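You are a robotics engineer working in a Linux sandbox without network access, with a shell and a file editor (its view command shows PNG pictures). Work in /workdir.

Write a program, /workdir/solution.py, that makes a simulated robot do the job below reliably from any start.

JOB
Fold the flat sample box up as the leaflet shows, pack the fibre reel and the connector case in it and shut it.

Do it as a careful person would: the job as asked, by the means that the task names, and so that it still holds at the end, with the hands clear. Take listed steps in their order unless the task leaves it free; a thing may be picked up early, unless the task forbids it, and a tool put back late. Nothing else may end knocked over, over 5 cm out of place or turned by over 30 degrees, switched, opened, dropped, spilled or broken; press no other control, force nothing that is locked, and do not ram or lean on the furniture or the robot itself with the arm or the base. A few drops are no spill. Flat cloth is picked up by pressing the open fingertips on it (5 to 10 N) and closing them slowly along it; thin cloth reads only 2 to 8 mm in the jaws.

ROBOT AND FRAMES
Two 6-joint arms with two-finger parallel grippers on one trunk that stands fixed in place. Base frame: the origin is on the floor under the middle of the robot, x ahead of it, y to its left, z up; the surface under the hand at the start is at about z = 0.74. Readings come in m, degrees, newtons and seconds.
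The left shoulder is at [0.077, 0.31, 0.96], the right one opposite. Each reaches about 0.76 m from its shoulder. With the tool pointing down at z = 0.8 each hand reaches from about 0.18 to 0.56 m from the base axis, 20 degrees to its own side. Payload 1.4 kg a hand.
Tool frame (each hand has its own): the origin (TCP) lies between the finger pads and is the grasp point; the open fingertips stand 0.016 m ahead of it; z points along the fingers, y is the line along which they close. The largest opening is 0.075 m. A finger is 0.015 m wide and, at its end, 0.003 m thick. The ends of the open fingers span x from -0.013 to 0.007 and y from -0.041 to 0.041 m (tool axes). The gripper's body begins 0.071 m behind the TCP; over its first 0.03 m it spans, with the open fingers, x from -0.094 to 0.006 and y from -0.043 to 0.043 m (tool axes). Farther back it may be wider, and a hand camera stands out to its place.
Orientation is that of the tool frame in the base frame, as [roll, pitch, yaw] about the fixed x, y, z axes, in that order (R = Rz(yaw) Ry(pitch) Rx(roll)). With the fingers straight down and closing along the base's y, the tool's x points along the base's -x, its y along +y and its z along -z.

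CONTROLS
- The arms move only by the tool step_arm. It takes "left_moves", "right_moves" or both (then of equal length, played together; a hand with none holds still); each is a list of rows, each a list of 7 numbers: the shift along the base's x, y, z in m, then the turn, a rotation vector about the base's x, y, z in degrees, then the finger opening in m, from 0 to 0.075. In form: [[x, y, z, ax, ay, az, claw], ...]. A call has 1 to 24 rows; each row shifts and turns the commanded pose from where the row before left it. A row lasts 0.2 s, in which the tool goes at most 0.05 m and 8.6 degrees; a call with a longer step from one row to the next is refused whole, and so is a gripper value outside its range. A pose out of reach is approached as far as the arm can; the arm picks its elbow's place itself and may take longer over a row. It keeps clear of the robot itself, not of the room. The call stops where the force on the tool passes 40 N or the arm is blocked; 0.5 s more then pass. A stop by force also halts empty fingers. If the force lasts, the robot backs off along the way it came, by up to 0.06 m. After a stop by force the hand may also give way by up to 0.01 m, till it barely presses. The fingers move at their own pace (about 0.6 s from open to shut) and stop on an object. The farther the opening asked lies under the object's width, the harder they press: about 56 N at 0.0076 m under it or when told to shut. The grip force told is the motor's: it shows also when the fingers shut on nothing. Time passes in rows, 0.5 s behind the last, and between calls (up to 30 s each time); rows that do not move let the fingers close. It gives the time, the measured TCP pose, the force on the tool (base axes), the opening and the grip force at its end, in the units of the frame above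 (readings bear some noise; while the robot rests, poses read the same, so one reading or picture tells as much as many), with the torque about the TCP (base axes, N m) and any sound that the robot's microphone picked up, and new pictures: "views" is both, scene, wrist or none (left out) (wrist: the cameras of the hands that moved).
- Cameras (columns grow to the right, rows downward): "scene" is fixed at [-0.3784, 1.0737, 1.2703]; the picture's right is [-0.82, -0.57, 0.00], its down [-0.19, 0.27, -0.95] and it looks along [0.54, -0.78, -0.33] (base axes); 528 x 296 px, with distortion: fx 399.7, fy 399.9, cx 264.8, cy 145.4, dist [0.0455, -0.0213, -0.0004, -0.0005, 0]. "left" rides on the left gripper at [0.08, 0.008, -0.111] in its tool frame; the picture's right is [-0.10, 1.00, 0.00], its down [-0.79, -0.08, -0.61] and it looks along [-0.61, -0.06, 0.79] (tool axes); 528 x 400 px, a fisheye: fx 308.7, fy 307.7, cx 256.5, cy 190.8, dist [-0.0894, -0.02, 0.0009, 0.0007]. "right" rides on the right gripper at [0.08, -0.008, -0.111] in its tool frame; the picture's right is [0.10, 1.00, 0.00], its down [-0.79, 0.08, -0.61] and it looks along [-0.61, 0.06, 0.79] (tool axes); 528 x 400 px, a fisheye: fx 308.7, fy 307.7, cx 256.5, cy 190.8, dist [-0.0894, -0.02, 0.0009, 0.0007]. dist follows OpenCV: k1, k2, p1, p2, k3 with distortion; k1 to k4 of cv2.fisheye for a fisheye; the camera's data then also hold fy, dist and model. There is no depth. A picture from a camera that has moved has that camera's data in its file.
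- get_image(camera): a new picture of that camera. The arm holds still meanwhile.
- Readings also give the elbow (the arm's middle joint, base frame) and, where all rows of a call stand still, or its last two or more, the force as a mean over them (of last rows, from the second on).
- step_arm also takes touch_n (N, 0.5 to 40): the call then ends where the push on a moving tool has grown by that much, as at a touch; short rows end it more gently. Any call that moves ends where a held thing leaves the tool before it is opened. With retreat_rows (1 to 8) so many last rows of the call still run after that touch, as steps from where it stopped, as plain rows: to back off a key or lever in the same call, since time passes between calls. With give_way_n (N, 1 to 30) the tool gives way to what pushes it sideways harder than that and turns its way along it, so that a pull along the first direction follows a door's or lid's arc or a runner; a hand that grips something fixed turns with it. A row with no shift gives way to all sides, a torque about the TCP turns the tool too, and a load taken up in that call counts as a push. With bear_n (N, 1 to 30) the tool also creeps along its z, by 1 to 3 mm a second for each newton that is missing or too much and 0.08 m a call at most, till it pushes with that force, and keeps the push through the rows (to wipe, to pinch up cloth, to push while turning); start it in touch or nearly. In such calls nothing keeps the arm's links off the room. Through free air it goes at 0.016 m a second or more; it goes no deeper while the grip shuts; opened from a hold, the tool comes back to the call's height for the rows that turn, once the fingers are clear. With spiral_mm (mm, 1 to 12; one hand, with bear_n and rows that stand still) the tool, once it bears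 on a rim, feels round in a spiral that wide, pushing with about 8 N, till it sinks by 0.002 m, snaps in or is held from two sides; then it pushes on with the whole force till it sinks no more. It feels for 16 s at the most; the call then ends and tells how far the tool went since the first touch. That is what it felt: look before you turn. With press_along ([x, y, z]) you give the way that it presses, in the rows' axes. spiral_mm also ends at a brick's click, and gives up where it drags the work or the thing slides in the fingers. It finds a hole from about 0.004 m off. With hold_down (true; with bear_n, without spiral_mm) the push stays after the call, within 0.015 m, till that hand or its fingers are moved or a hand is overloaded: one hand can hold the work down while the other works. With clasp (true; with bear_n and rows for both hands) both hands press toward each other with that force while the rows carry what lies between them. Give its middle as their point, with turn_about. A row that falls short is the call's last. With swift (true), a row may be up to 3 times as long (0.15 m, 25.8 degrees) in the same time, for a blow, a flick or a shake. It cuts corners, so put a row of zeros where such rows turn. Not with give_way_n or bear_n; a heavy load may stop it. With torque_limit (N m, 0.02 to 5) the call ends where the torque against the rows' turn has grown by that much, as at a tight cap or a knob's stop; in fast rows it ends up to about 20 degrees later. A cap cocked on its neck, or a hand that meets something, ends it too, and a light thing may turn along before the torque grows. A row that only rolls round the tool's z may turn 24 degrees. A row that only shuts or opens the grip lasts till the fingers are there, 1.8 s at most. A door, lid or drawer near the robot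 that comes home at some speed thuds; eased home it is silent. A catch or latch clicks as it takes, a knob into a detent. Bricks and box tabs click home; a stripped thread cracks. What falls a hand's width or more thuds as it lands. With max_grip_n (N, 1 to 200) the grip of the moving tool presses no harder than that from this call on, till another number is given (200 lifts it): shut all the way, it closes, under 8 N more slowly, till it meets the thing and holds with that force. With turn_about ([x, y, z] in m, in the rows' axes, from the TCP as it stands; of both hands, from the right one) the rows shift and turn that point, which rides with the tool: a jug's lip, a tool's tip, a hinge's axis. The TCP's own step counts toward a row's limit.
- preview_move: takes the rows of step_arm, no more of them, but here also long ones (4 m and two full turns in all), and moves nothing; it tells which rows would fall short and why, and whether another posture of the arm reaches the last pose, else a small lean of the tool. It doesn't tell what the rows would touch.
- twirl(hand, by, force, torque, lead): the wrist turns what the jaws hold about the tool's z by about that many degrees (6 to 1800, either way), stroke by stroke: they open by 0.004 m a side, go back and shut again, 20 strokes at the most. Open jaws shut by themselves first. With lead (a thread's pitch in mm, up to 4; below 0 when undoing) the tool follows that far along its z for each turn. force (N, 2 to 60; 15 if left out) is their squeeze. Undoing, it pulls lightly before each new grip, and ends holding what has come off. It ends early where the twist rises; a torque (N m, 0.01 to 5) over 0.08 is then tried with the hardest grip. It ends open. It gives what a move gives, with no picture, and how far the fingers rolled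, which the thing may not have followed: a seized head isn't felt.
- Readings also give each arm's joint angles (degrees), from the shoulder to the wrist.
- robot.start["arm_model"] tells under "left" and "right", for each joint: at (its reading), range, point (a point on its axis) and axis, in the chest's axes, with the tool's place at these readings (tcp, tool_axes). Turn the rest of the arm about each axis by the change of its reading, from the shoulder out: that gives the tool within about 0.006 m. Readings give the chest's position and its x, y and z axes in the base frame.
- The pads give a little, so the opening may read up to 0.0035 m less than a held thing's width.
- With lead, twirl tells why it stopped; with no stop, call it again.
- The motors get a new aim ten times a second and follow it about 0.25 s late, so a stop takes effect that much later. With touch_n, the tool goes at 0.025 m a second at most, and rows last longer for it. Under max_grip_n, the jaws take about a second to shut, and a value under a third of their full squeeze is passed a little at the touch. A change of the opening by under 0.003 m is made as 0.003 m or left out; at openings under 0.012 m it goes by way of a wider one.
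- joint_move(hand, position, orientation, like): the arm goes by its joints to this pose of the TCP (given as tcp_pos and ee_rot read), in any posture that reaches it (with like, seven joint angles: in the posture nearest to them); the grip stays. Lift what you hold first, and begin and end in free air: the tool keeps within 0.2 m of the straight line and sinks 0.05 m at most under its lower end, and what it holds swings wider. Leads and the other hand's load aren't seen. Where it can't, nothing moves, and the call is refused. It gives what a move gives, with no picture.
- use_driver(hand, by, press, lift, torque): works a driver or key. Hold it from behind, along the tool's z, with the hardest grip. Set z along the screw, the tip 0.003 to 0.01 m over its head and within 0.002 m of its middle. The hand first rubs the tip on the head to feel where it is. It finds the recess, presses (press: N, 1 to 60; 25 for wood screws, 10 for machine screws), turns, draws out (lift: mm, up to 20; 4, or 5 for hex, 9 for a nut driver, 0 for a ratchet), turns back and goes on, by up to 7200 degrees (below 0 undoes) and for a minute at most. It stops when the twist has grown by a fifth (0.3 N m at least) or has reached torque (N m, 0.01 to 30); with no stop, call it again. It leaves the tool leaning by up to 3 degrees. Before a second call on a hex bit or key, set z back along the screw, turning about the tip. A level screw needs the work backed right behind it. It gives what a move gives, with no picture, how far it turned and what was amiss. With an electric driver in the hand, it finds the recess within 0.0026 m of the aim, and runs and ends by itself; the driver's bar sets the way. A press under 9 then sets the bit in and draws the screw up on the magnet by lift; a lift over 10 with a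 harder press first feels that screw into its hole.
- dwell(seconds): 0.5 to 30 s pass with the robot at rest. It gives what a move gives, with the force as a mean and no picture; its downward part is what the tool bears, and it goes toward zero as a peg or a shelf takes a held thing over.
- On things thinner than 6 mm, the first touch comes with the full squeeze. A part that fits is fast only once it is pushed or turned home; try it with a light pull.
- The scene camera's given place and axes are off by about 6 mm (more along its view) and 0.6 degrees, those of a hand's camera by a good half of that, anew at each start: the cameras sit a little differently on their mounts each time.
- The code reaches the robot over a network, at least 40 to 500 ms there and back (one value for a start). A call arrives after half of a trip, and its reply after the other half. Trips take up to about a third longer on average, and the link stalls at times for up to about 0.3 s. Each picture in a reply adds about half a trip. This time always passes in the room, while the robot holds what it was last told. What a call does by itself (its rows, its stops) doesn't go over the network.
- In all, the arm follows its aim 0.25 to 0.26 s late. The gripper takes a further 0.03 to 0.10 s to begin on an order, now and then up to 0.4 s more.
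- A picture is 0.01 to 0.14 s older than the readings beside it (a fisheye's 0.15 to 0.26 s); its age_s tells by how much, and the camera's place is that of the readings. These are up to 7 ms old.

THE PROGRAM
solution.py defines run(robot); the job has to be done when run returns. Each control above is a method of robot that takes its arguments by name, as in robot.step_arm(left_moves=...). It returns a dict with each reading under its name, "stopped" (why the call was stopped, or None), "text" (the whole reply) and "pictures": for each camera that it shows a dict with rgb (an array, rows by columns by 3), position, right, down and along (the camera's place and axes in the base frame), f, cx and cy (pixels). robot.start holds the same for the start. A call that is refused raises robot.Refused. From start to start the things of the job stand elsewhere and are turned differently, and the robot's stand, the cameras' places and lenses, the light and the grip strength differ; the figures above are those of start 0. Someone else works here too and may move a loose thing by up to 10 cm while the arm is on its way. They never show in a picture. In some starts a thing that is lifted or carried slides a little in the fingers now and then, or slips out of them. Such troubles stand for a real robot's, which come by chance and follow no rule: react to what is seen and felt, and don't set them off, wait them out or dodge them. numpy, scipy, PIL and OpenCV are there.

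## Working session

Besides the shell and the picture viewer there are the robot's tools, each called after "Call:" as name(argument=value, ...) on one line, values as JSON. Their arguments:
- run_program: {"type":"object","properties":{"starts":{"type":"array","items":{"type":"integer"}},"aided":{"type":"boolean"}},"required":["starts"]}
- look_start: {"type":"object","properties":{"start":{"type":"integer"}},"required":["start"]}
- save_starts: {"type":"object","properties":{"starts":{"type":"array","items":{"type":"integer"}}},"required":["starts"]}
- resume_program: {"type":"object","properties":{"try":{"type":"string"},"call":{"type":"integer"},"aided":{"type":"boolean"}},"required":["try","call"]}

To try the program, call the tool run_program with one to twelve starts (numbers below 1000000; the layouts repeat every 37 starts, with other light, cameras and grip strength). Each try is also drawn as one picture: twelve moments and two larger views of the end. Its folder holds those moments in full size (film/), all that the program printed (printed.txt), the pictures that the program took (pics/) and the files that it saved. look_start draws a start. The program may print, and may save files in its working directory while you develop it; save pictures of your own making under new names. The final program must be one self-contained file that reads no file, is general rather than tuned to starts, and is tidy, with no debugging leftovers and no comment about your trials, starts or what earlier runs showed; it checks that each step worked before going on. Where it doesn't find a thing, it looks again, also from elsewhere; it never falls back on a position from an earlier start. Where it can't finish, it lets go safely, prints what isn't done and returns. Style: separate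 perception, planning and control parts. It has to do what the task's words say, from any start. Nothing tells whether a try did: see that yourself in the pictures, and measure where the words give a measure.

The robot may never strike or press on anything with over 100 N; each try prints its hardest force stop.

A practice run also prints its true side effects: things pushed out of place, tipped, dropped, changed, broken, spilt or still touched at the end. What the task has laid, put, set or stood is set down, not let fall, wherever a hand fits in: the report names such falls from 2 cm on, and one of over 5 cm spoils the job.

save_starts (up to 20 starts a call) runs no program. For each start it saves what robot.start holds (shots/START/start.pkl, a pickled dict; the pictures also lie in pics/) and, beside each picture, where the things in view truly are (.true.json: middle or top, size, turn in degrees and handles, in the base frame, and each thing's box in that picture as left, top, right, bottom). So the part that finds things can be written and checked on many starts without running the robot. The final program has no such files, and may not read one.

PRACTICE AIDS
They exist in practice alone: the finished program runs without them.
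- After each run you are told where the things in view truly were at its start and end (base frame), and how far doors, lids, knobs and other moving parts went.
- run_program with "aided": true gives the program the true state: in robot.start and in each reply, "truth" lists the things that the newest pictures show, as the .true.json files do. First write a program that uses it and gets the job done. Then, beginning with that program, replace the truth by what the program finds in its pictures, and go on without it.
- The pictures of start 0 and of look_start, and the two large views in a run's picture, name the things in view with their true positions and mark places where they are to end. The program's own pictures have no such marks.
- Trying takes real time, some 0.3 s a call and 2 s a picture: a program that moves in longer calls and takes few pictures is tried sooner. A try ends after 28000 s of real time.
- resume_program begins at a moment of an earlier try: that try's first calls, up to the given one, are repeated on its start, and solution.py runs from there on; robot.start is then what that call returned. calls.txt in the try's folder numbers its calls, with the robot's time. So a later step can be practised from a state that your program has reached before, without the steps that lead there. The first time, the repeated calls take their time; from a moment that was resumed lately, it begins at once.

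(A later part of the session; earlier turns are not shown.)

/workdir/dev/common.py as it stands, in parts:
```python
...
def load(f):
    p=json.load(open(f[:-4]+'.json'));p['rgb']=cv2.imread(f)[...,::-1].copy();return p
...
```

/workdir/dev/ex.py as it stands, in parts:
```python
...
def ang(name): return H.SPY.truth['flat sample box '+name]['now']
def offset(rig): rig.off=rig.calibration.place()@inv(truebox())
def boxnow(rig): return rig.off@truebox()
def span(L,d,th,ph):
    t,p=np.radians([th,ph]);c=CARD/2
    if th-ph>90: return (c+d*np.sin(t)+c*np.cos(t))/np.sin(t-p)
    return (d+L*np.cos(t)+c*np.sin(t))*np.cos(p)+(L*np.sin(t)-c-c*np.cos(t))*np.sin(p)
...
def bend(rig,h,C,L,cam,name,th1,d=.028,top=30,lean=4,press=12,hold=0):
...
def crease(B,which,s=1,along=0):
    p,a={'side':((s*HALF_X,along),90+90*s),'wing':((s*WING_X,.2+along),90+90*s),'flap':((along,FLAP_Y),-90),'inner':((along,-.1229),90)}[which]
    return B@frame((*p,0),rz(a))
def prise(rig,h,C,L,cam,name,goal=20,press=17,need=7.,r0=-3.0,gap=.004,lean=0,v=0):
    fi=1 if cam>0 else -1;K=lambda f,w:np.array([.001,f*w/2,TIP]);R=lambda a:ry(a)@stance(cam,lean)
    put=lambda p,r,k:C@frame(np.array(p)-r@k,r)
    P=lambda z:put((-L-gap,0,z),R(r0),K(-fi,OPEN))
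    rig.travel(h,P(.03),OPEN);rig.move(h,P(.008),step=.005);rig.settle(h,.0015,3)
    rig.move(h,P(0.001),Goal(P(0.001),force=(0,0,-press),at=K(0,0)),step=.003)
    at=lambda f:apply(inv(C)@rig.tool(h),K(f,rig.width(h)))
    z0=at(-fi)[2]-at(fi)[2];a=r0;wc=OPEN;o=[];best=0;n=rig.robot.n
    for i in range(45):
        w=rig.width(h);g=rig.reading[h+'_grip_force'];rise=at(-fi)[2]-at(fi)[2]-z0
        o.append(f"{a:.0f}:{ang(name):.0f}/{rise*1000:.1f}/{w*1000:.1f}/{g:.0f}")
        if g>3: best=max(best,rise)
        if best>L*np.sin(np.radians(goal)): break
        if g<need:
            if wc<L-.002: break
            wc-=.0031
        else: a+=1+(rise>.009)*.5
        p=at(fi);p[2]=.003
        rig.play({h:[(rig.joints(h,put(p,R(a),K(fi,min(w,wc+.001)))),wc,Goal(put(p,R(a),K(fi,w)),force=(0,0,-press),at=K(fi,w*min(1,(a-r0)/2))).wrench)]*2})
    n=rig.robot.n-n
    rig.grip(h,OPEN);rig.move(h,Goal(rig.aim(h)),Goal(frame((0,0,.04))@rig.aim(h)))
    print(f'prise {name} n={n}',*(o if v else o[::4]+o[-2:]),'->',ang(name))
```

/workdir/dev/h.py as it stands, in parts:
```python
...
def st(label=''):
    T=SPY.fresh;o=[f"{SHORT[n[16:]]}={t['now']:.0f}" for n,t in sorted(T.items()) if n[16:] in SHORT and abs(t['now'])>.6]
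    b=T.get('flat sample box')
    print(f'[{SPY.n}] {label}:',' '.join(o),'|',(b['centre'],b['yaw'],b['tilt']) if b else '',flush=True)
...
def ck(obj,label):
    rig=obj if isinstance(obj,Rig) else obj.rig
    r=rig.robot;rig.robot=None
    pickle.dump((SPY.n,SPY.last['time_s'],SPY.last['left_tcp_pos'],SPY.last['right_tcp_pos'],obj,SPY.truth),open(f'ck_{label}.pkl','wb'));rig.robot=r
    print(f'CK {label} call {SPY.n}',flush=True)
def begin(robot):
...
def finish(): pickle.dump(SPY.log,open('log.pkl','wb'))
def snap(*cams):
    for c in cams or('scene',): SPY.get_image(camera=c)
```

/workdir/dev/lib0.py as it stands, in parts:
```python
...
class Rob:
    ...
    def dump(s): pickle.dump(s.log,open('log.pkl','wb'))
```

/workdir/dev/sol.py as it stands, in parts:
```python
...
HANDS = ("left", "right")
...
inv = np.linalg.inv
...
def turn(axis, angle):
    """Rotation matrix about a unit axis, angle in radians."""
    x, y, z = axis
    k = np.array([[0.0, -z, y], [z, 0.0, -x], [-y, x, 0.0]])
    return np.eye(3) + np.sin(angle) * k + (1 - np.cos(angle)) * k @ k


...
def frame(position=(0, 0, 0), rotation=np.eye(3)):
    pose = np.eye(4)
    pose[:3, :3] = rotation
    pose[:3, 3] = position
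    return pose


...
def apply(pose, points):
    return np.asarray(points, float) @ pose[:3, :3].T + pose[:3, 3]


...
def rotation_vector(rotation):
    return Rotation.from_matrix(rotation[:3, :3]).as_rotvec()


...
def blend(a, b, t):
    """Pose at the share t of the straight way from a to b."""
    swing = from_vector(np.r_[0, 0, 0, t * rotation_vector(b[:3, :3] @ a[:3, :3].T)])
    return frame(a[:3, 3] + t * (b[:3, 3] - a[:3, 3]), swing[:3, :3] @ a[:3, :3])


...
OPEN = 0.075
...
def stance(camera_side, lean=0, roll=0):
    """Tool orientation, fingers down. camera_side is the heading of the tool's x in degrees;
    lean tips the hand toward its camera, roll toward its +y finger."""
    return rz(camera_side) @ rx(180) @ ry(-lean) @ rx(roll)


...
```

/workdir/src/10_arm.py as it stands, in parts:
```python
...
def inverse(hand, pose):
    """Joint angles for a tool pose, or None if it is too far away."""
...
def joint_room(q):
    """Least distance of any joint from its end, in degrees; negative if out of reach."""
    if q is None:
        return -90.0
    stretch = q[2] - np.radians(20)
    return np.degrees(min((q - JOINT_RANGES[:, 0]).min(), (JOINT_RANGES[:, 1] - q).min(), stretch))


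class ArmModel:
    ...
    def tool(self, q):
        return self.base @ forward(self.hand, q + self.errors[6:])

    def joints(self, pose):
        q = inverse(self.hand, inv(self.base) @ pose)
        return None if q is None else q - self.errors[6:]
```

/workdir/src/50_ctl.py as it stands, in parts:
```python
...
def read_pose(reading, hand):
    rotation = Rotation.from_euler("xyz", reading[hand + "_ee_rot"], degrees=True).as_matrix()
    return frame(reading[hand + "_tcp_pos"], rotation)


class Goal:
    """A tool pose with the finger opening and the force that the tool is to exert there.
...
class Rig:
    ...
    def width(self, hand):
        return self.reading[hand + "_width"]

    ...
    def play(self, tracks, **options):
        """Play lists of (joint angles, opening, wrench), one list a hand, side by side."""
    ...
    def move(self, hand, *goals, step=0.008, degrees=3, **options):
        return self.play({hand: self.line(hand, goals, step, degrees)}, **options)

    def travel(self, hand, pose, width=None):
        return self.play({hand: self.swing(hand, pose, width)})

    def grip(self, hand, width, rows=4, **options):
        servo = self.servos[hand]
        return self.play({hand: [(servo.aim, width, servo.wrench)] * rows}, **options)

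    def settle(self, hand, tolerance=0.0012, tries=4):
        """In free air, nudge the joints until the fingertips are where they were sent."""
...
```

Call:
resume_program(try="010_start1", call=47, aided=true)

```text
start 1: the program crashed; ended at 196 s after 82 calls; force stops 0; side effects: none; picture: runs/021_start1/film.png
truly, at the start (base frame, m): flat sample box middle [0.434, 0.067, 0.741], turned -3.0 degrees; fibre reel middle [0.481, -0.137, 0.753], turned -35.0 degrees; flat sample box inside top [0.435, 0.068, 0.743], turned -3.0 degrees; connector case middle [0.465, -0.249, 0.752], turned 51.0 degrees; flat sample box left side middle [0.326, 0.072, 0.741], turned to 0.0 degrees (shut 90.0, open 0.0); flat sample box left back ear middle [0.332, 0.17, 0.741], turned to 0.0 degrees (shut 90.0, open 0.0); flat sample box back wall middle [0.44, 0.165, 0.741], turned to -0.0 degrees (shut 90.0, open 0.0); flat sample box left front ear middle [0.321, -0.028, 0.741], turned to -0.0 degrees (shut 90.0, open 0.0); flat sample box left lid wing middle [0.347, 0.266, 0.741], turned to 0.0 degrees (shut 90.0, open 0.0); flat sample box front wall middle [0.429, -0.032, 0.741], turned to -0.0 degrees (shut 90.0, open 0.0); flat sample box lid middle [0.445, 0.258, 0.741], turned to 0.0 degrees (shut 90.0, open 0.0); flat sample box wall top middle [0.428, -0.056, 0.741], turned to -0.0 degrees (shut 90.0, open 0.0); flat sample box inner wall middle [0.427, -0.081, 0.741], turned to 0.0 degrees (shut 90.0, open 0.0); flat sample box right side middle [0.542, 0.061, 0.741], turned to 0.0 degrees (shut 90.0, open 0.0); flat sample box right back ear middle [0.547, 0.158, 0.741], turned to 0.0 degrees (shut 90.0, open 0.0); flat sample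 box lid flap middle [0.449, 0.346, 0.741], turned to 0.0 degrees (shut 90.0, open 0.0)
truly, at the end (base frame, m): flat sample box middle [0.43, 0.066, 0.742], turned -2.0 degrees; fibre reel middle [0.481, -0.137, 0.753], turned -35.0 degrees; flat sample box inside top [0.43, 0.067, 0.743], turned -2.0 degrees; connector case middle [0.465, -0.249, 0.752], turned 51.0 degrees; flat sample box right lid wing middle [0.535, 0.256, 0.742], turned to 0.1 degrees (shut 90.0, open 0.0); flat sample box lid middle [0.436, 0.257, 0.741], turned to 0.0 degrees (shut 90.0, open 0.0); flat sample box right back ear middle [0.541, 0.16, 0.742], turned to 0.0 degrees (shut 90.0, open 0.0); flat sample box lid flap middle [0.439, 0.345, 0.742], turned to 0.1 degrees (shut 90.0, open 0.0); flat sample box back wall middle [0.433, 0.164, 0.742], turned to -0.1 degrees (shut 90.0, open 0.0); flat sample box left lid wing middle [0.338, 0.263, 0.742], turned to 1.3 degrees (shut 90.0, open 0.0); flat sample box right side middle [0.538, 0.062, 0.742], turned to 0.0 degrees (shut 90.0, open 0.0); flat sample box left back ear middle [0.325, 0.167, 0.742], turned to 0.0 degrees (shut 90.0, open 0.0); leaflet middle [0.741, 0.079, 0.873], turned -106.0 degrees; flat sample box left side middle [0.322, 0.069, 0.742], turned to 0.3 degrees (shut 90.0, open 0.0); flat sample box right front ear middle [0.534, -0.038, 0.742], turned to 0.0 degrees (shut 90.0, open 0.0); flat sample box front wall middle [0.427, -0.033, 0.742], turned to 0.1 degrees (shut 90.0, open 0.0)
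truly, parts that move: flat sample box left side turns from 90 (shut) to 0 (open) degrees: 0 at the start, 0 to 9.3 on the way, 0.3 at the end; flat sample box left back ear turns from 90 (shut) to 0 (open) degrees: 0 at the start, 0 to 0 on the way, 0 at the end; flat sample box back wall turns from 90 (shut) to 0 (open) degrees: -0 at the start, -0.1 to -0 on the way, -0.1 at the end; flat sample box left front ear turns from 90 (shut) to 0 (open) degrees: -0 at the start, -0 to -0 on the way, 0 at the end; flat sample box left lid wing turns from 90 (shut) to 0 (open) degrees: 0 at the start, 0 to 16.4 on the way, 1.3 at the end; flat sample box front wall turns from 90 (shut) to 0 (open) degrees: -0 at the start, -0 to 0.1 on the way, 0.1 at the end; flat sample box lid turns from 90 (shut) to 0 (open) degrees: 0 at the start, 0 to 0.1 on the way, 0 at the end; flat sample box wall top turns from 90 (shut) to 0 (open) degrees: -0 at the start, -0 to -0 on the way, -0 at the end
resumed 010_start1/ck_cal.pkl
prise left side n=20 -3:0/0.0/74.6/0 -3:0/0.6/71.2/0 -3:0/0.9/68.1/0 -3:0/0.8/64.7/0 -3:0/1.0/61.4/0 -3:0/1.1/58.2/0 -3:0/0.9/58.2/0 -3:0/1.5/53.6/2 -3:-0/1.2/50.7/1 -3:0/1.3/48.9/8 -2:1/1.8/48.9/8 -1:2/2.6/48.9/7 -1:3/3.5/45.2/8 0:3/3.5/45.2/8 1:4/4.4/45.2/8 2:5/5.3/45.2/8 3:6/6.0/45.0/7 4:7/6.5/45.0/8 5:8/7.4/45.0/8 6:9/8.3/45.0/7 6:0/8.5/40.8/0 -> 0.3
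prise left lid wing n=26 -3:0/0.0/74.4/0 -3:0/0.2/74.4/0 -3:0/0.6/69.2/4 -3:0/0.7/66.3/0 -3:-0/0.3/61.9/0 -3:0/0.4/59.0/0 -3:0/0.3/56.2/1 -3:0/0.5/54.3/6 -3:0/0.5/52.0/9 -2:2/2.1/52.0/9 -1:4/2.9/52.0/9 0:4/3.5/51.7/8 1:6/4.4/51.7/8 2:8/5.4/51.7/7 3:9/6.2/51.5/7 4:10/6.9/51.5/6 4:10/7.2/49.4/10 5:12/8.0/49.4/10 6:13/8.8/49.1/9 7:15/9.8/49.1/9 8:16/10.8/48.9/8 10:1/11.8/47.3/0 10:1/11.3/44.2/0 10:1/11.1/40.8/0 10:1/10.3/37.7/0 10:1/9.6/34.3/0 10:1/9.0/31.2/0 -> 1.3
prise right lid wing n=18 -3:0/0.0/74.6/0 -3:0/1.2/71.5/0 -3:0/1.2/68.4/0 -3:0/1.0/65.0/0 -3:0/1.4/62.1/0 -3:0/1.3/58.8/0 -3:0/1.7/57.5/8 -2:2/3.0/57.2/8 -1:3/3.6/57.2/7 0:4/4.4/57.2/7 1:7/5.7/57.2/7 1:6/5.8/54.1/6 1:6/5.9/51.0/4 1:1/5.6/46.8/0 1:1/4.8/43.7/0 1:0/5.2/40.8/0 1:0/5.2/37.4/0 1:0/5.3/34.3/0 1:0/5.0/31.2/0 -> 0.1
Traceback (most recent call last):
  File "solution.py", line 10, in run
    prise(rig,h,C('side',1),.043,-90,'right side',v=1);st();ck(rig,'prised')
    ~~~~~^^^^^^^^^^^^^^^^^^^^^^^^^^^^^^^^^^^^^^^^^^^^^
  File "/workdir/dev/ex.py", line 68, in prise
    rig.travel(h,P(.03),OPEN);rig.move(h,P(.008),step=.005);rig.settle(h,.0015,3)
    ~~~~~~~~~~^^^^^^^^^^^^^^^
  File "/workdir/dev/sol.py", line 676, in travel
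    return self.play({hand: self.swing(hand, pose, width)})
                            ~~~~~~~~~~^^^^^^^^^^^^^^^^^^^
  File "/workdir/dev/sol.py", line 666, in swing
    start, end = self.servos[hand].aim, self.joints(hand, pose)
                                        ~~~~~~~~~~~^^^^^^^^^^^^
  File "/workdir/dev/sol.py", line 611, in joints
    raise Trouble(f"the {hand} hand cannot reach {pose[:3, 3].round(3)}")
sol.Trouble: the left hand cannot reach [0.514 0.066 0.788]
```

```bash
cd /workdir && python3 - <<'EOF'
s=open('dev/ex.py').read()
i=s.index('def prise')
s=s[:i]+'''def prise(rig,h,C,L,cam,name,goal=22,press=20,push=4,need=10.,grip=12,r0=-2.8,gap=.004,lean=0,v=0,da=1.):
    fi=1 if cam>0 else -1;K=lambda f,w:np.array([.001,f*w/2,TIP]);R=lambda a:ry(a)@stance(cam,lean)
    put=lambda p,r,k:C@frame(np.array(p)-r@k,r)
    P=lambda z:put((-L-gap,0,z),R(r0),K(-fi,OPEN));F=C[:3,0]*push+(0,0,-press)
    rig.travel(h,P(.03),OPEN);rig.move(h,P(.008),step=.005);rig.settle(h,.0015,3)
    rig.move(h,P(0.001),Goal(P(0.001),force=(0,0,-press),at=K(0,0)),Goal(P(0.001),force=F,at=K(0,0)),step=.003)
    at=lambda f:apply(inv(C)@rig.tool(h),K(f,rig.width(h)))
    rise=lambda:at(-fi)[2]-at(fi)[2]+.003
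    o=[f'{rise()*1000:.1f}'];a=r0;best=0;n=rig.robot.n
    rig.grip(h,L,rows=6,max_grip_n=grip);wc=rig.width(h)-.001
    for i in range(45):
        w=rig.width(h);g=rig.reading[h+'_grip_force']
        o.append(f"{a:.0f}:{ang(name):.0f}/{rise()*1000:.1f}/{w*1000:.1f}/{g:.0f}")
        if g>3: best=max(best,rise())
        elif best>.003: break
        if best>L*np.sin(np.radians(goal)): break
        if g<need:
            if wc<L-.002: break
            wc-=.0031
        else: a+=da
        p=at(fi);p[2]=.003
        rig.play({h:[(rig.joints(h,put(p,R(a),K(fi,min(w,wc+.0015)))),wc,Goal(put(p,R(a),K(fi,w)),force=F,at=K(fi,w*min(1,(a-r0)/2))).wrench)]*2},max_grip_n=30)
    n=rig.robot.n-n
    rig.move(h,Goal(rig.aim(h),force=(0,0,-10)));rig.grip(h,OPEN);rig.move(h,Goal(rig.aim(h)),Goal(frame((0,0,.04))@rig.aim(h)))
    print(f'prise {name} n={n}',*(o if v else o[::4]+o[-2:]),'->',ang(name))
'''
open('dev/ex.py','w').write(s)
EOF
cat > solution.py <<'EOF'
import sys; sys.path.insert(0,'/workdir/dev')
from ex import *
def run(robot):
    spy,rig,label=begin(robot)
    try:
        offset(rig);h='left';C=lambda *a:crease(boxnow(rig),*a)
        prise(rig,h,C('side',-1),.043,90,'left side',v=1)
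        prise(rig,h,C('wing',-1),.035,90,'left lid wing',v=1,push=7)
        prise(rig,h,C('wing',1),.035,-90,'right lid wing',v=1,push=2,press=23)
        for i in range(2):
            if ang('left side')<3: prise(rig,h,C('side',-1),.043,90,'left side',v=1,push=7)
        st();ck(rig,'prised')
        if ang('left side')>2:
            for th in(70,110,135,150): bend(rig,h,C('side',-1),.043,90,'left side',th);snap()
    finally: finish()
EOF
```

```text
(no output)
```

Call:
resume_program(try="010_start1", call=47, aided=true)

```text
start 1: the program ran to its end; ended at 332 s after 134 calls; force stops 0; side effects: none; picture: runs/022_start1/film.png
truly, at the start (base frame, m): flat sample box middle [0.434, 0.067, 0.741], turned -3.0 degrees; fibre reel middle [0.481, -0.137, 0.753], turned -35.0 degrees; flat sample box inside top [0.435, 0.068, 0.743], turned -3.0 degrees; connector case middle [0.465, -0.249, 0.752], turned 51.0 degrees; flat sample box left side middle [0.326, 0.072, 0.741], turned to 0.0 degrees (shut 90.0, open 0.0); flat sample box left back ear middle [0.332, 0.17, 0.741], turned to 0.0 degrees (shut 90.0, open 0.0); flat sample box back wall middle [0.44, 0.165, 0.741], turned to -0.0 degrees (shut 90.0, open 0.0); flat sample box left front ear middle [0.321, -0.028, 0.741], turned to -0.0 degrees (shut 90.0, open 0.0); flat sample box left lid wing middle [0.347, 0.266, 0.741], turned to 0.0 degrees (shut 90.0, open 0.0); flat sample box front wall middle [0.429, -0.032, 0.741], turned to -0.0 degrees (shut 90.0, open 0.0); flat sample box lid middle [0.445, 0.258, 0.741], turned to 0.0 degrees (shut 90.0, open 0.0); flat sample box wall top middle [0.428, -0.056, 0.741], turned to -0.0 degrees (shut 90.0, open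 0.0); flat sample box inner wall middle [0.427, -0.081, 0.741], turned to 0.0 degrees (shut 90.0, open 0.0); flat sample box right side middle [0.542, 0.061, 0.741], turned to 0.0 degrees (shut 90.0, open 0.0); flat sample box right back ear middle [0.547, 0.158, 0.741], turned to 0.0 degrees (shut 90.0, open 0.0); flat sample box lid flap middle [0.449, 0.346, 0.741], turned to 0.0 degrees (shut 90.0, open 0.0)
truly, at the end (base frame, m): flat sample box middle [0.421, 0.065, 0.742], turned -4.0 degrees; fibre reel middle [0.481, -0.137, 0.753], turned -35.0 degrees; flat sample box inside top [0.421, 0.067, 0.743], turned -4.0 degrees; connector case middle [0.465, -0.249, 0.752], turned 51.0 degrees; flat sample box left side middle [0.313, 0.072, 0.744], turned to 7.0 degrees (shut 90.0, open 0.0); flat sample box left back ear middle [0.319, 0.169, 0.744], turned to 0.0 degrees (shut 90.0, open 0.0); flat sample box left front ear middle [0.307, -0.029, 0.744], turned to -0.0 degrees (shut 90.0, open 0.0); flat sample box back wall middle [0.427, 0.163, 0.741], turned to -0.0 degrees (shut 90.0, open 0.0); flat sample box front wall middle [0.415, -0.033, 0.742], turned to 0.0 degrees (shut 90.0, open 0.0); flat sample box wall top middle [0.413, -0.058, 0.742], turned to -0.0 degrees (shut 90.0, open 0.0); flat sample box inner wall middle [0.412, -0.083, 0.742], turned to -0.0 degrees (shut 90.0, open 0.0); flat sample box left lid wing middle [0.335, 0.265, 0.743], turned to 7.0 degrees (shut 90.0, open 0.0); flat sample box right side middle [0.529, 0.058, 0.742], turned to 0.0 degrees (shut 90.0, open 0.0); flat sample box lid middle [0.433, 0.256, 0.741], turned to 0.0 degrees (shut 90.0, open 0.0); flat sample box right back ear middle [0.535, 0.155,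 0.742], turned to 0.1 degrees (shut 90.0, open 0.0); flat sample box right front ear middle [0.522, -0.042, 0.742], turned to 0.0 degrees (shut 90.0, open 0.0)
truly, parts that move: flat sample box left side turns from 90 (shut) to 0 (open) degrees: 0 at the start, 0 to 23.4 on the way, 7 at the end; flat sample box left back ear turns from 90 (shut) to 0 (open) degrees: 0 at the start, 0 to 0.1 on the way, 0 at the end; flat sample box back wall turns from 90 (shut) to 0 (open) degrees: -0 at the start, -0.1 to -0 on the way, -0 at the end; flat sample box left front ear turns from 90 (shut) to 0 (open) degrees: -0 at the start, -0 to -0 on the way, -0 at the end; flat sample box left lid wing turns from 90 (shut) to 0 (open) degrees: 0 at the start, 0 to 23.7 on the way, 7 at the end; flat sample box front wall turns from 90 (shut) to 0 (open) degrees: -0 at the start, -0 to 0.1 on the way, 0 at the end; flat sample box lid turns from 90 (shut) to 0 (open) degrees: 0 at the start, 0 to 0.1 on the way, 0 at the end; flat sample box wall top turns from 90 (shut) to 0 (open) degrees: -0 at the start, -0 to -0 on the way, -0 at the end
resumed 010_start1/ck_cal.pkl
prise left side n=11 -0.8 -3:0/0.5/61.1/12 -2:0/0.7/60.3/9 -2:0/0.8/59.3/11 -1:1/1.7/59.3/11 0:2/2.5/59.3/10 1:5/4.2/59.3/11 2:6/4.9/59.3/10 3:8/6.2/59.0/10 3:7/6.3/55.9/9 3:7/6.4/52.3/8 3:0/5.9/47.1/0 -> 0.5
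prise left lid wing n=14 -0.6 -3:0/-0.0/66.8/13 -2:1/0.6/66.6/10 -1:5/2.7/66.3/10 0:6/3.7/66.3/10 0:6/4.0/66.3/17 1:8/4.7/66.3/17 2:10/5.8/66.0/16 3:12/7.1/65.8/15 4:14/8.2/65.8/14 5:15/9.0/65.5/13 6:17/10.3/65.5/12 7:19/11.3/65.3/11 8:21/12.4/65.0/10 9:23/13.4/64.7/9 -> 7.0
prise right lid wing n=12 -2.2 -3:0/-0.5/65.5/12 -2:3/1.6/65.3/12 -1:4/2.3/65.3/11 0:5/3.0/65.3/11 1:8/4.5/65.0/10 1:8/4.9/63.2/13 2:9/5.4/63.2/13 3:11/6.6/63.2/12 4:13/7.4/63.2/11 5:16/9.0/62.9/11 6:17/9.6/62.9/10 6:2/9.4/58.2/0 -> 1.5
prise left side n=17 -0.0 -3:0/0.5/65.8/11 -2:0/0.3/65.8/11 -1:2/1.7/65.5/10 0:4/2.8/65.5/10 0:4/2.8/65.5/22 1:5/3.9/65.5/22 2:7/5.3/65.3/21 3:8/6.2/65.0/20 4:10/7.1/65.0/20 5:12/8.5/65.0/19 6:13/9.6/64.7/18 7:15/10.7/64.5/18 8:16/11.6/64.5/16 9:18/12.9/64.5/16 10:20/14.4/64.2/14 11:21/15.2/64.0/14 12:23/16.2/63.7/13 -> 6.9
[133] : wL=7 sL=7 | ([0.436, 0.067, 0.742], -2.0, 0)
CK prised call 133
bend left side 7->70: got 7 w 56.7/57.2 g 0.0 d 27/23.7 -> 6.9 6.9
bend left side 7->110: got 7 w 31.7/30.9 g 0.1 d 27/19.2 -> 6.9 6.9
bend left side 7->135: got 7 w 20.3/22.1 g 0.0 d 27/19.5 -> 6.9 6.9
bend left side 7->150: got 7 w 15.9/16.4 g 0.2 d 27/18.6 -> 7.0 7.0
```

```bash
cd /workdir
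cat >> dev/ex.py <<'EOF'
def edge_at(L,th):
    t=np.radians(th);c=CARD/2;return np.array([-L*np.cos(t)-c*np.sin(t),c+L*np.sin(t)-c*np.cos(t)])
def angle_from(L,d,w,p):
    th=np.linspace(p+5,175,600);return np.interp(-w,[-span(L,d,t,p) for t in th],th)
def stroke(rig,h,C,L,cam,name,th1,top=35,press=14,push=3,grip=12,lean=0,d=.030,hold=0,th0=None):
    th0=ang(name) if th0 is None else th0
    fi=1 if cam>0 else -1;K=lambda f,w:np.array([.001,f*w/2,TIP]);R=lambda a:ry(a)@stance(cam,lean)
    put=lambda p,r,k:C@frame(np.array(p)-r@k,r);F=C[:3,0]*push+(0,0,-press)
    at=lambda f:apply(inv(C)@rig.tool(h),K(f,rig.width(h)))
    p0=-2 if th0<14 else 0
    d=min(d,OPEN-.005-span(L,0,th0,p0));w0=min(OPEN,span(L,d,th0,p0)+.008)
    G=lambda z,p,w,F=(0,0,0):Goal(put((d,0,z),R(p),K(fi,w)),w,F,K(fi,w))
    rig.travel(h,G(.06,p0,w0).pose,w0);rig.move(h,G(.011,p0,w0),step=.008);rig.settle(h,.0015,3)
    rig.move(h,G(.003,p0,w0),G(.003,p0,w0,(0,0,-press)),G(.003,p0,w0,F),step=.003)
    d=at(fi)[0];V=edge_at(L,th0)-(d,.003);s=V@(np.sin(np.radians(p0)),np.cos(np.radians(p0)))
    rig.grip(h,span(L,d,th0,p0)-.003,rows=4,max_grip_n=grip);o=[];th=th0
    while th<th1:
        goals=[];d=at(fi)[0]
        for i in range(4):
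            th=min(th1,th+5);V=edge_at(L,th)-(d,.003)
            p=np.degrees(np.arctan2(V[1],-V[0])-np.arcsin(min(1,s/norm(V))))
            if p>top and th-top<50: th1=th;break
            p=p0=min(top,max(p,p0));goals.append(G(.003,p,max(.004,span(L,d,th,p)-.002*(th<th1-4)),F))
        if not goals: break
        rig.move(h,*goals,degrees=1.5,step=.002)
        v=at(-fi)-at(fi);pm=np.degrees(np.arctan2(v[2],-v[0]))
        o.append(f"{th:.0f}:{ang(name):.0f}({angle_from(L,at(fi)[0],rig.width(h),pm):.0f}) p{pm:.0f} d{at(fi)[0]*1000:.0f} w{rig.width(h)*1000:.0f} g{rig.reading[h+'_grip_force']:.0f} |")
    if hold: rig.robot.dwell(seconds=hold)
    d=at(fi)[0];w=rig.width(h)
    rig.move(h,G(.003,p0*.6,(w+OPEN)/2,F),G(.003,p0*.3,OPEN,(0,0,-8)),step=.004);a=ang(name);rig.move(h,G(.003,p0*.3,OPEN),G(.07,p0*.3,OPEN))
    print(f'stroke {name} {th0:.0f}:',*o,'->',a,ang(name))
EOF
cat > solution.py <<'EOF'
import sys; sys.path.insert(0,'/workdir/dev')
from ex import *
def run(robot):
    spy,rig,label=begin(robot)
    try:
        h='left';C=lambda *a:crease(boxnow(rig),*a)
        for th in(80,110,130,150): stroke(rig,h,C('side',-1),.043,90,'left side',th);snap()
        for th in(80,150): stroke(rig,h,C('wing',-1),.035,90,'left lid wing',th,d=.024);snap()
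        spy.dwell(seconds=30);st();ck(rig,'bent')
    finally: finish()
EOF
```

```text
(no output)
```

Call:
resume_program(try="022_start1", call=133, aided=true)

```text
start 1: the program ran to its end; ended at 415 s after 67 calls; force stops 0; side effects: none; picture: runs/023_start1/film.png
truly, at the start (base frame, m): flat sample box middle [0.434, 0.067, 0.741], turned -3.0 degrees; fibre reel middle [0.481, -0.137, 0.753], turned -35.0 degrees; flat sample box inside top [0.435, 0.068, 0.743], turned -3.0 degrees; connector case middle [0.465, -0.249, 0.752], turned 51.0 degrees; flat sample box left side middle [0.326, 0.072, 0.741], turned to 0.0 degrees (shut 90.0, open 0.0); flat sample box left back ear middle [0.332, 0.17, 0.741], turned to 0.0 degrees (shut 90.0, open 0.0); flat sample box back wall middle [0.44, 0.165, 0.741], turned to -0.0 degrees (shut 90.0, open 0.0); flat sample box left front ear middle [0.321, -0.028, 0.741], turned to -0.0 degrees (shut 90.0, open 0.0); flat sample box left lid wing middle [0.347, 0.266, 0.741], turned to 0.0 degrees (shut 90.0, open 0.0); flat sample box front wall middle [0.429, -0.032, 0.741], turned to -0.0 degrees (shut 90.0, open 0.0); flat sample box lid middle [0.445, 0.258, 0.741], turned to 0.0 degrees (shut 90.0, open 0.0); flat sample box wall top middle [0.428, -0.056, 0.741], turned to -0.0 degrees (shut 90.0, open 0.0); flat sample box inner wall middle [0.427, -0.081, 0.741], turned to 0.0 degrees (shut 90.0, open 0.0); flat sample box right side middle [0.542, 0.061, 0.741], turned to 0.0 degrees (shut 90.0, open 0.0); flat sample box right back ear middle [0.547, 0.158, 0.741], turned to 0.0 degrees (shut 90.0, open 0.0); flat sample box lid flap middle [0.449, 0.346, 0.741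], turned to 0.0 degrees (shut 90.0, open 0.0)
truly, at the end (base frame, m): flat sample box middle [0.456, 0.066, 0.742], turned -1.0 degrees; fibre reel middle [0.481, -0.137, 0.753], turned -35.0 degrees; flat sample box inside top [0.456, 0.067, 0.743], turned -1.0 degrees; connector case middle [0.465, -0.249, 0.752], turned 51.0 degrees; flat sample box left lid wing middle [0.361, 0.261, 0.747], turned to 18.7 degrees (shut 90.0, open 0.0); flat sample box left back ear middle [0.351, 0.165, 0.75], turned to 0.0 degrees (shut 90.0, open 0.0); flat sample box lid middle [0.459, 0.257, 0.741], turned to 0.0 degrees (shut 90.0, open 0.0); flat sample box lid flap middle [0.46, 0.345, 0.742], turned to 0.1 degrees (shut 90.0, open 0.0); flat sample box back wall middle [0.457, 0.164, 0.742], turned to -0.1 degrees (shut 90.0, open 0.0); flat sample box right lid wing middle [0.557, 0.258, 0.742], turned to 1.5 degrees (shut 90.0, open 0.0); flat sample box left side middle [0.349, 0.067, 0.75], turned to 22.9 degrees (shut 90.0, open 0.0); flat sample box right back ear middle [0.565, 0.161, 0.742], turned to 0.1 degrees (shut 90.0, open 0.0); flat sample box right side middle [0.564, 0.064, 0.742], turned to 0.1 degrees (shut 90.0, open 0.0); flat sample box left front ear middle [0.348, -0.033, 0.75], turned to -0.0 degrees (shut 90.0, open 0.0); flat sample box front wall middle [0.454, -0.033, 0.742], turned to 0.1 degrees (shut 90.0, open 0.0); flat sample box wall top middle [0.454, -0.057, 0.742], turned to -0.0 degrees (shut 90.0, open 0.0)
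truly, parts that move: flat sample box left side turns from 90 (shut) to 0 (open) degrees: 0 at the start, 0 to 47.7 on the way, 22.9 at the end; flat sample box left back ear turns from 90 (shut) to 0 (open) degrees: 0 at the start, 0 to 0.1 on the way, 0 at the end; flat sample box back wall turns from 90 (shut) to 0 (open) degrees: -0 at the start, -0.1 to -0 on the way, -0.1 at the end; flat sample box left front ear turns from 90 (shut) to 0 (open) degrees: -0 at the start, -0 to -0 on the way, -0 at the end; flat sample box left lid wing turns from 90 (shut) to 0 (open) degrees: 0 at the start, 0 to 37.9 on the way, 18.7 at the end; flat sample box front wall turns from 90 (shut) to 0 (open) degrees: -0 at the start, -0 to 0.2 on the way, 0.1 at the end; flat sample box lid turns from 90 (shut) to 0 (open) degrees: 0 at the start, -0.1 to 0.1 on the way, 0 at the end; flat sample box wall top turns from 90 (shut) to 0 (open) degrees: -0 at the start, -0 to -0 on the way, -0 at the end
resumed 022_start1/ck_prised.pkl
stroke left side 7: 27:21(16) p11 d20 w63 g8 | 47:8(56) p25 d20 w55 g0 | 62:8(62) p33 d21 w55 g0 | -> 7.7 7.7
stroke left side 8: 28:30(17) p12 d19 w61 g8 | 48:42(47) p26 d17 w55 g0 | 63:18(64) p34 d17 w51 g0 | -> 18.0 18.0
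stroke left side 18: 38:36(35) p13 d24 w63 g0 | 58:44(56) p26 d22 w57 g0 | 73:20(76) p33 d22 w50 g0 | -> 20.3 20.3
stroke left side 20: 40:39(40) p12 d24 w62 g0 | 60:48(60) p25 d22 w55 g0 | 75:46(74) p32 d23 w52 g0 | -> 22.9 22.9
stroke left lid wing 7: 27:31(28) p10 d21 w54 g7 | 47:17(51) p23 d21 w50 g0 | 67:17(69) p32 d22 w46 g0 | -> 16.6 16.6
stroke left lid wing 17: 37:38(40) p13 d19 w50 g2 | 57:19(59) p26 d18 w46 g0 | 72:19(75) p32 d19 w42 g0 | -> 18.7 18.7
[200] : wL=19 sL=23 wR=2 | ([0.456, 0.066, 0.742], -1.0, 0)
CK bent call 200
```

```bash
cd /workdir && python3 - <<'EOF'
s=open('dev/ex.py').read()
i=s.index('def stroke')
s=s[:i]+'''def stroke(rig,h,Cf,L,cam,name,th1,top=38,press=17,push=0,grip=9,lean=0,d=.030,hold=0,th0=None):
    th0=ang(name) if th0 is None else th0;C=Cf()
    fi=1 if cam>0 else -1;K=lambda f,w:np.array([.001,f*w/2,TIP]);R=lambda a:ry(a)@stance(cam,lean)
    put=lambda p,r,k:C@frame(np.array(p)-r@k,r);F=C[:3,0]*push+(0,0,-press)
    at=lambda f,C=C:apply(inv(C)@rig.tool(h),K(f,rig.width(h)));o=[]
    def note(l):
        v=at(-fi)-at(fi);pm=np.degrees(np.arctan2(v[2],-v[0]));dt=at(fi,Cf())
        o.append(f"{l}:{ang(name):.0f}({angle_from(L,dt[0],rig.width(h),pm):.0f}) p{pm:.0f} d{at(fi)[0]*1000:.0f}/{dt[0]*1000:.0f},{dt[2]*1000:.0f} w{rig.width(h)*1000:.0f} g{rig.reading[h+'_grip_force']:.0f} |")
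    p0=-2 if th0<14 else 0
    d=min(d,OPEN-.005-span(L,0,th0,p0));w0=min(OPEN,span(L,d,th0,p0)+.008)
    G=lambda z,p,w,F=(0,0,0),wc=None:Goal(put((d,0,z),R(p),K(fi,w)),wc or w,F,K(fi,w))
    rig.travel(h,G(.06,p0,w0).pose,w0);rig.move(h,G(.011,p0,w0),step=.008);rig.settle(h,.0015,3);note('air')
    rig.move(h,G(.003,p0,w0),G(.003,p0,w0,(0,0,-press)),G(.003,p0,w0,F),step=.003);note('land')
    d=at(fi)[0];V=edge_at(L,th0)-(d,.003);s=V@(np.sin(np.radians(p0)),np.cos(np.radians(p0)))
    wend=max(.004,span(L,d,th1,top));w=span(L,d,th0,p0)
    rig.move(h,G(.003,p0,w,F,w-.004),max_grip_n=grip);rig.grip(h,max(wend,w-.012),rows=3);note('shut');th=th0
    while th<th1:
        goals=[]
        for i in range(3):
            th=min(th1,th+5);V=edge_at(L,th)-(d,.003)
            p=np.degrees(np.arctan2(V[1],-V[0])-np.arcsin(min(1,s/norm(V))))
            if p>top and th-top<50: th1=th;break
            p=p0=min(top,max(p,p0));w=span(L,d,th,p);goals.append(G(.003,p,w,F,max(wend,w-(.012 if th-p<60 else .003))))
        if not goals: break
        rig.move(h,*goals,degrees=1.2,step=.002);note(f'{th:.0f}')
    if hold: rig.robot.dwell(seconds=hold)
    d=at(fi)[0];w=rig.width(h)
    rig.move(h,G(.003,p0*.6,(w+OPEN)/2,F),G(.003,p0*.3,OPEN,(0,0,-8)),step=.004);a=ang(name);rig.move(h,G(.003,p0*.3,OPEN),G(.07,p0*.3,OPEN))
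    print(f'stroke {name} {th0:.0f}:',*o,'->',a,ang(name))
'''
open('dev/ex.py','w').write(s)
EOF
cat > solution.py <<'EOF'
import sys; sys.path.insert(0,'/workdir/dev')
from ex import *
def run(robot):
    spy,rig,label=begin(robot)
    try:
        h='left';C=lambda *a:lambda:crease(boxnow(rig),*a)
        for th in(80,120,150): stroke(rig,h,C('side',-1),.043,90,'left side',th);snap()
        for th in(80,150): stroke(rig,h,C('wing',-1),.035,90,'left lid wing',th,d=.024);snap()
        spy.dwell(seconds=30);st();ck(rig,'bent')
    finally: finish()
EOF
```

```text
(no output)
```

Call:
resume_program(try="022_start1", call=133, aided=true)

```text
start 1: the program crashed; ended at 259 s after 9 calls; force stops 0; side effects: sample box is still touched; picture: runs/024_start1/film.png
truly, at the start (base frame, m): flat sample box middle [0.434, 0.067, 0.741], turned -3.0 degrees; fibre reel middle [0.481, -0.137, 0.753], turned -35.0 degrees; flat sample box inside top [0.435, 0.068, 0.743], turned -3.0 degrees; connector case middle [0.465, -0.249, 0.752], turned 51.0 degrees; flat sample box left side middle [0.326, 0.072, 0.741], turned to 0.0 degrees (shut 90.0, open 0.0); flat sample box left back ear middle [0.332, 0.17, 0.741], turned to 0.0 degrees (shut 90.0, open 0.0); flat sample box back wall middle [0.44, 0.165, 0.741], turned to -0.0 degrees (shut 90.0, open 0.0); flat sample box left front ear middle [0.321, -0.028, 0.741], turned to -0.0 degrees (shut 90.0, open 0.0); flat sample box left lid wing middle [0.347, 0.266, 0.741], turned to 0.0 degrees (shut 90.0, open 0.0); flat sample box front wall middle [0.429, -0.032, 0.741], turned to -0.0 degrees (shut 90.0, open 0.0); flat sample box lid middle [0.445, 0.258, 0.741], turned to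 0.0 degrees (shut 90.0, open 0.0); flat sample box wall top middle [0.428, -0.056, 0.741], turned to -0.0 degrees (shut 90.0, open 0.0); flat sample box inner wall middle [0.427, -0.081, 0.741], turned to 0.0 degrees (shut 90.0, open 0.0); flat sample box right side middle [0.542, 0.061, 0.741], turned to 0.0 degrees (shut 90.0, open 0.0); flat sample box right back ear middle [0.547, 0.158, 0.741], turned to 0.0 degrees (shut 90.0, open 0.0); flat sample box lid flap middle [0.449, 0.346, 0.741], turned to 0.0 degrees (shut 90.0, open 0.0)
truly, at the end (base frame, m): flat sample box middle [0.436, 0.066, 0.741], turned -2.0 degrees; fibre reel middle [0.481, -0.137, 0.753], turned -35.0 degrees; flat sample box inside top [0.436, 0.068, 0.743], turned -2.0 degrees; connector case middle [0.465, -0.249, 0.752], turned 51.0 degrees; flat sample box left side middle [0.328, 0.071, 0.744], turned to 7.6 degrees (shut 90.0, open 0.0); flat sample box left back ear middle [0.332, 0.168, 0.744], turned to 0.0 degrees (shut 90.0, open 0.0); flat sample box left front ear middle [0.325, -0.03, 0.744], turned to -0.0 degrees (shut 90.0, open 0.0); flat sample box front wall middle [0.433, -0.032, 0.742], turned to 0.1 degrees (shut 90.0, open 0.0); flat sample box back wall middle [0.44, 0.165, 0.742], turned to 0.0 degrees (shut 90.0, open 0.0); flat sample box wall top middle [0.432, -0.057, 0.742], turned to -0.0 degrees (shut 90.0, open 0.0); flat sample box inner wall middle [0.431, -0.081, 0.742], turned to -0.0 degrees (shut 90.0, open 0.0); flat sample box right side middle [0.544, 0.062, 0.742], turned to 0.0 degrees (shut 90.0, open 0.0); flat sample box left lid wing middle [0.346, 0.264, 0.743], turned to 7.0 degrees (shut 90.0, open 0.0); flat sample box lid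 middle [0.444, 0.258, 0.742], turned to -0.0 degrees (shut 90.0, open 0.0); flat sample box right back ear middle [0.548, 0.16, 0.742], turned to 0.1 degrees (shut 90.0, open 0.0); flat sample box right front ear middle [0.54, -0.038, 0.742], turned to 0.0 degrees (shut 90.0, open 0.0)
truly, parts that move: flat sample box left side turns from 90 (shut) to 0 (open) degrees: 0 at the start, 0 to 16.3 on the way, 7.6 at the end; flat sample box left back ear turns from 90 (shut) to 0 (open) degrees: 0 at the start, 0 to 0 on the way, 0 at the end; flat sample box back wall turns from 90 (shut) to 0 (open) degrees: -0 at the start, -0 to -0 on the way, 0 at the end; flat sample box left front ear turns from 90 (shut) to 0 (open) degrees: -0 at the start, -0 to -0 on the way, -0 at the end; flat sample box left lid wing turns from 90 (shut) to 0 (open) degrees: 0 at the start, 0 to 7 on the way, 7 at the end; flat sample box front wall turns from 90 (shut) to 0 (open) degrees: -0 at the start, -0 to 0.1 on the way, 0.1 at the end; flat sample box lid turns from 90 (shut) to 0 (open) degrees: 0 at the start, 0 to 0 on the way, -0 at the end; flat sample box wall top turns from 90 (shut) to 0 (open) degrees: -0 at the start, -0 to -0 on the way, -0 at the end
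resumed 022_start1/ck_prised.pkl
Traceback (most recent call last):
  File "solution.py", line 7, in run
    for th in(80,120,150): stroke(rig,h,C('side',-1),.043,90,'left side',th);snap()
                           ~~~~~~^^^^^^^^^^^^^^^^^^^^^^^^^^^^^^^^^^^^^^^^^^^
  File "/workdir/dev/ex.py", line 117, in stroke
    rig.move(h,*goals,degrees=1.2,step=.002);note(f'{th:.0f}')
    ~~~~~~~~^^^^^^^^^^^^^^^^^^^^^^^^^^^^^^^^
  File "/workdir/dev/sol.py", line 673, in move
    return self.play({hand: self.line(hand, goals, step, degrees)}, **options)
                            ~~~~~~~~~^^^^^^^^^^^^^^^^^^^^^^^^^^^^
  File "/workdir/dev/sol.py", line 658, in line
    track.append((self.joints(hand, blend(poses[i], poses[i + 1], t)),
                  ~~~~~~~~~~~^^^^^^^^^^^^^^^^^^^^^^^^^^^^^^^^^^^^^^^^
  File "/workdir/dev/sol.py", line 611, in joints
    raise Trouble(f"the {hand} hand cannot reach {pose[:3, 3].round(3)}")
sol.Trouble: the left hand cannot reach [0.348 0.072 0.773]
```

```bash
cd /workdir && cat > solution.py <<'EOF'
import sys; sys.path.insert(0,'/workdir/dev')
from ex import *
def run(robot):
    rng=np.random.default_rng(1);S=robot.start;T0={h:read_pose(S,h) for h in HANDS};out=[]
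    def row(a,b,w): return [float(v) for v in(*(b[:3,3]-a[:3,3]),*np.degrees(rotation_vector(b@inv(a))),w)]
    while len(out)<260:
        c=np.array([rng.uniform(.3,.42),rng.uniform(-.06,.06),.80]);az=np.radians(rng.uniform(30,150));u=np.array([np.cos(az),np.sin(az),0]);P={};w=rng.choice([0,OPEN],2)
        for h,s in(('left',1),('right',-1)):
            t=np.radians(rng.uniform(0,40));a=az+np.pi*(s<0)+rng.normal()*1.2
            R=turn((-np.sin(a),np.cos(a),0),t)@stance(s*rng.uniform(20,260))
            P[h]=[frame(c+s*u*d+(0,0,dz),R) for d,dz in((.17,.05),(0,0))]
        if min(joint_room(inverse(h,T)) for h in HANDS for T in P[h])<6: continue
        mv={h+'_moves':[row(T0[h],P[h][0],w[i])]+[row(P[h][0],blend(*P[h],1/22),w[i])]*22 for i,h in enumerate(HANDS)}
        try: r=robot.preview_move(**mv)
        except robot.Refused as e: print(e);continue
        out.append((P,w,r['text']))
        if len(out)<3: print(r.keys(),r['text'][:1200])
    pickle.dump(out,open('guard.pkl','wb'))
EOF
cat > /tmp/b.py <<'EOF'
import sys,pickle,glob; sys.path.insert(0,'/workdir/dev')
from geo import *
L=pickle.load(open('/workdir/runs/024_start1/log.pkl','rb'))
for n,name,kw,r,s in L:
    T={t['name']:t for t in r.get('truth',[])}
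    print(n,len(kw.get('left_moves',[])),[round(m[6]*1000) for m in kw.get('left_moves',[])][::3],r['left_tcp_pos'],r['left_ee_rot'],r['left_width'],r['left_grip_force'],T['flat sample box left side']['now'])
EOF
python3 /tmp/b.py
```

```text
134 8 [75, 75, 75] [0.3351, 0.0582, 0.8173] [177.3, 4.0, 86.3] 0.0746 0.1 6.9
135 9 [75, 75, 75] [0.3356, 0.0554, 0.7669] [177.1, 3.9, 86.5] 0.0746 0.1 6.9
136 3 [75] [0.3338, 0.0539, 0.7671] [177.1, 3.9, 86.2] 0.0746 0.0 6.9
137 10 [75, 75, 75, 75] [0.3295, 0.0556, 0.7554] [178.2, 3.7, 86.2] 0.0746 0.2 6.9
138 4 [71, 63] [0.3323, 0.0565, 0.7559] [178.3, 3.1, 86.3] 0.0684 7.9 7.5
139 3 [55] [0.3323, 0.0565, 0.756] [178.4, 3.1, 86.3] 0.0684 8.1 7.6
140 11 [55, 55, 54, 54] [0.3354, 0.0565, 0.7605] [-172.8, 3.5, 86.4] 0.0632 8.6 16.3
141 11 [54, 53, 52, 52] [0.3426, 0.0573, 0.7627] [-162.8, 4.7, 86.6] 0.0504 0.1 7.6
142 11 [51, 51, 51, 51] [0.3477, 0.0578, 0.7644] [-153.5, 4.6, 87.1] 0.0502 0.1 7.6
```

Call:
run_program(starts=[1], aided=true)

```text
start 1: the program ran to its end; ended at 24 s after 260 calls; force stops 0; side effects: none; picture: runs/025_start1/film.png
truly, at the start (base frame, m): flat sample box middle [0.434, 0.067, 0.741], turned -3.0 degrees; fibre reel middle [0.481, -0.137, 0.753], turned -35.0 degrees; flat sample box inside top [0.435, 0.068, 0.743], turned -3.0 degrees; connector case middle [0.465, -0.249, 0.752], turned 51.0 degrees; flat sample box left side middle [0.326, 0.072, 0.741], turned to 0.0 degrees (shut 90.0, open 0.0); flat sample box left back ear middle [0.332, 0.17, 0.741], turned to 0.0 degrees (shut 90.0, open 0.0); flat sample box back wall middle [0.44, 0.165, 0.741], turned to -0.0 degrees (shut 90.0, open 0.0); flat sample box left front ear middle [0.321, -0.028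, 0.741], turned to -0.0 degrees (shut 90.0, open 0.0); flat sample box left lid wing middle [0.347, 0.266, 0.741], turned to 0.0 degrees (shut 90.0, open 0.0); flat sample box front wall middle [0.429, -0.032, 0.741], turned to -0.0 degrees (shut 90.0, open 0.0); flat sample box lid middle [0.445, 0.258, 0.741], turned to 0.0 degrees (shut 90.0, open 0.0); flat sample box wall top middle [0.428, -0.056, 0.741], turned to -0.0 degrees (shut 90.0, open 0.0); flat sample box inner wall middle [0.427, -0.081, 0.741], turned to 0.0 degrees (shut 90.0, open 0.0); flat sample box right side middle [0.542, 0.061, 0.741], turned to 0.0 degrees (shut 90.0, open 0.0); flat sample box right back ear middle [0.547, 0.158, 0.741], turned to 0.0 degrees (shut 90.0, open 0.0); flat sample box lid flap middle [0.449, 0.346, 0.741], turned to 0.0 degrees (shut 90.0, open 0.0)
truly, at the end (base frame, m): flat sample box middle [0.434, 0.067, 0.741], turned -3.0 degrees; fibre reel middle [0.481, -0.137, 0.753], turned -35.0 degrees; flat sample box inside top [0.435, 0.068, 0.743], turned -3.0 degrees; connector case middle [0.465, -0.249, 0.752], turned 51.0 degrees; flat sample box left side middle [0.326, 0.072, 0.741], turned to 0.0 degrees (shut 90.0, open 0.0); flat sample box left back ear middle [0.332, 0.17, 0.741], turned to 0.0 degrees (shut 90.0, open 0.0); flat sample box back wall middle [0.44, 0.165, 0.741], turned to -0.0 degrees (shut 90.0, open 0.0); flat sample box left front ear middle [0.321, -0.028, 0.741], turned to -0.0 degrees (shut 90.0, open 0.0); flat sample box left lid wing middle [0.347, 0.266, 0.741], turned to 0.0 degrees (shut 90.0, open 0.0); flat sample box front wall middle [0.429, -0.032, 0.741], turned to -0.0 degrees (shut 90.0, open 0.0); flat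 sample box lid middle [0.445, 0.258, 0.741], turned to 0.0 degrees (shut 90.0, open 0.0); flat sample box wall top middle [0.428, -0.056, 0.741], turned to -0.0 degrees (shut 90.0, open 0.0); flat sample box inner wall middle [0.427, -0.081, 0.741], turned to 0.0 degrees (shut 90.0, open 0.0); flat sample box right side middle [0.542, 0.061, 0.741], turned to 0.0 degrees (shut 90.0, open 0.0); flat sample box right back ear middle [0.547, 0.158, 0.741], turned to 0.0 degrees (shut 90.0, open 0.0); flat sample box lid flap middle [0.449, 0.346, 0.741], turned to 0.0 degrees (shut 90.0, open 0.0)
truly, parts that move: flat sample box left side turns from 90 (shut) to 0 (open) degrees: 0 at the start, 0 to 0 on the way, 0 at the end; flat sample box left back ear turns from 90 (shut) to 0 (open) degrees: 0 at the start, 0 to 0 on the way, 0 at the end; flat sample box back wall turns from 90 (shut) to 0 (open) degrees: -0 at the start, -0 to -0 on the way, -0 at the end; flat sample box left front ear turns from 90 (shut) to 0 (open) degrees: -0 at the start, -0 to -0 on the way, -0 at the end; flat sample box left lid wing turns from 90 (shut) to 0 (open) degrees: 0 at the start, 0 to 0 on the way, 0 at the end; flat sample box front wall turns from 90 (shut) to 0 (open) degrees: -0 at the start, -0 to -0 on the way, -0 at the end; flat sample box lid turns from 90 (shut) to 0 (open) degrees: 0 at the start, 0 to 0 on the way, 0 at the end; flat sample box wall top turns from 90 (shut) to 0 (open) degrees: -0 at the start, -0 to -0 on the way, -0 at the end
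dict_keys(['stopped', 'text', 'left hand would fall short', 'right hand would fall short', 'truth', 'pictures']) left hand would fall short: row 22, 23 (row 22: the arm would meet the other arm; short by 0.007 m and 0.0 degrees; another posture of the arm reaches the last pose)
right hand would fall short: row 19, 20, 21, 22 (row 19: the arm would meet the other arm; short by 0.005 m and 0.0 degrees; no clear posture reaches the last pose from here; it does with the tool turned by [27.0, -13.0, -1.0] degrees about the base axes)
dict_keys(['stopped', 'text', 'every row is in reach', 'truth', 'pictures']) every row is in reach
```

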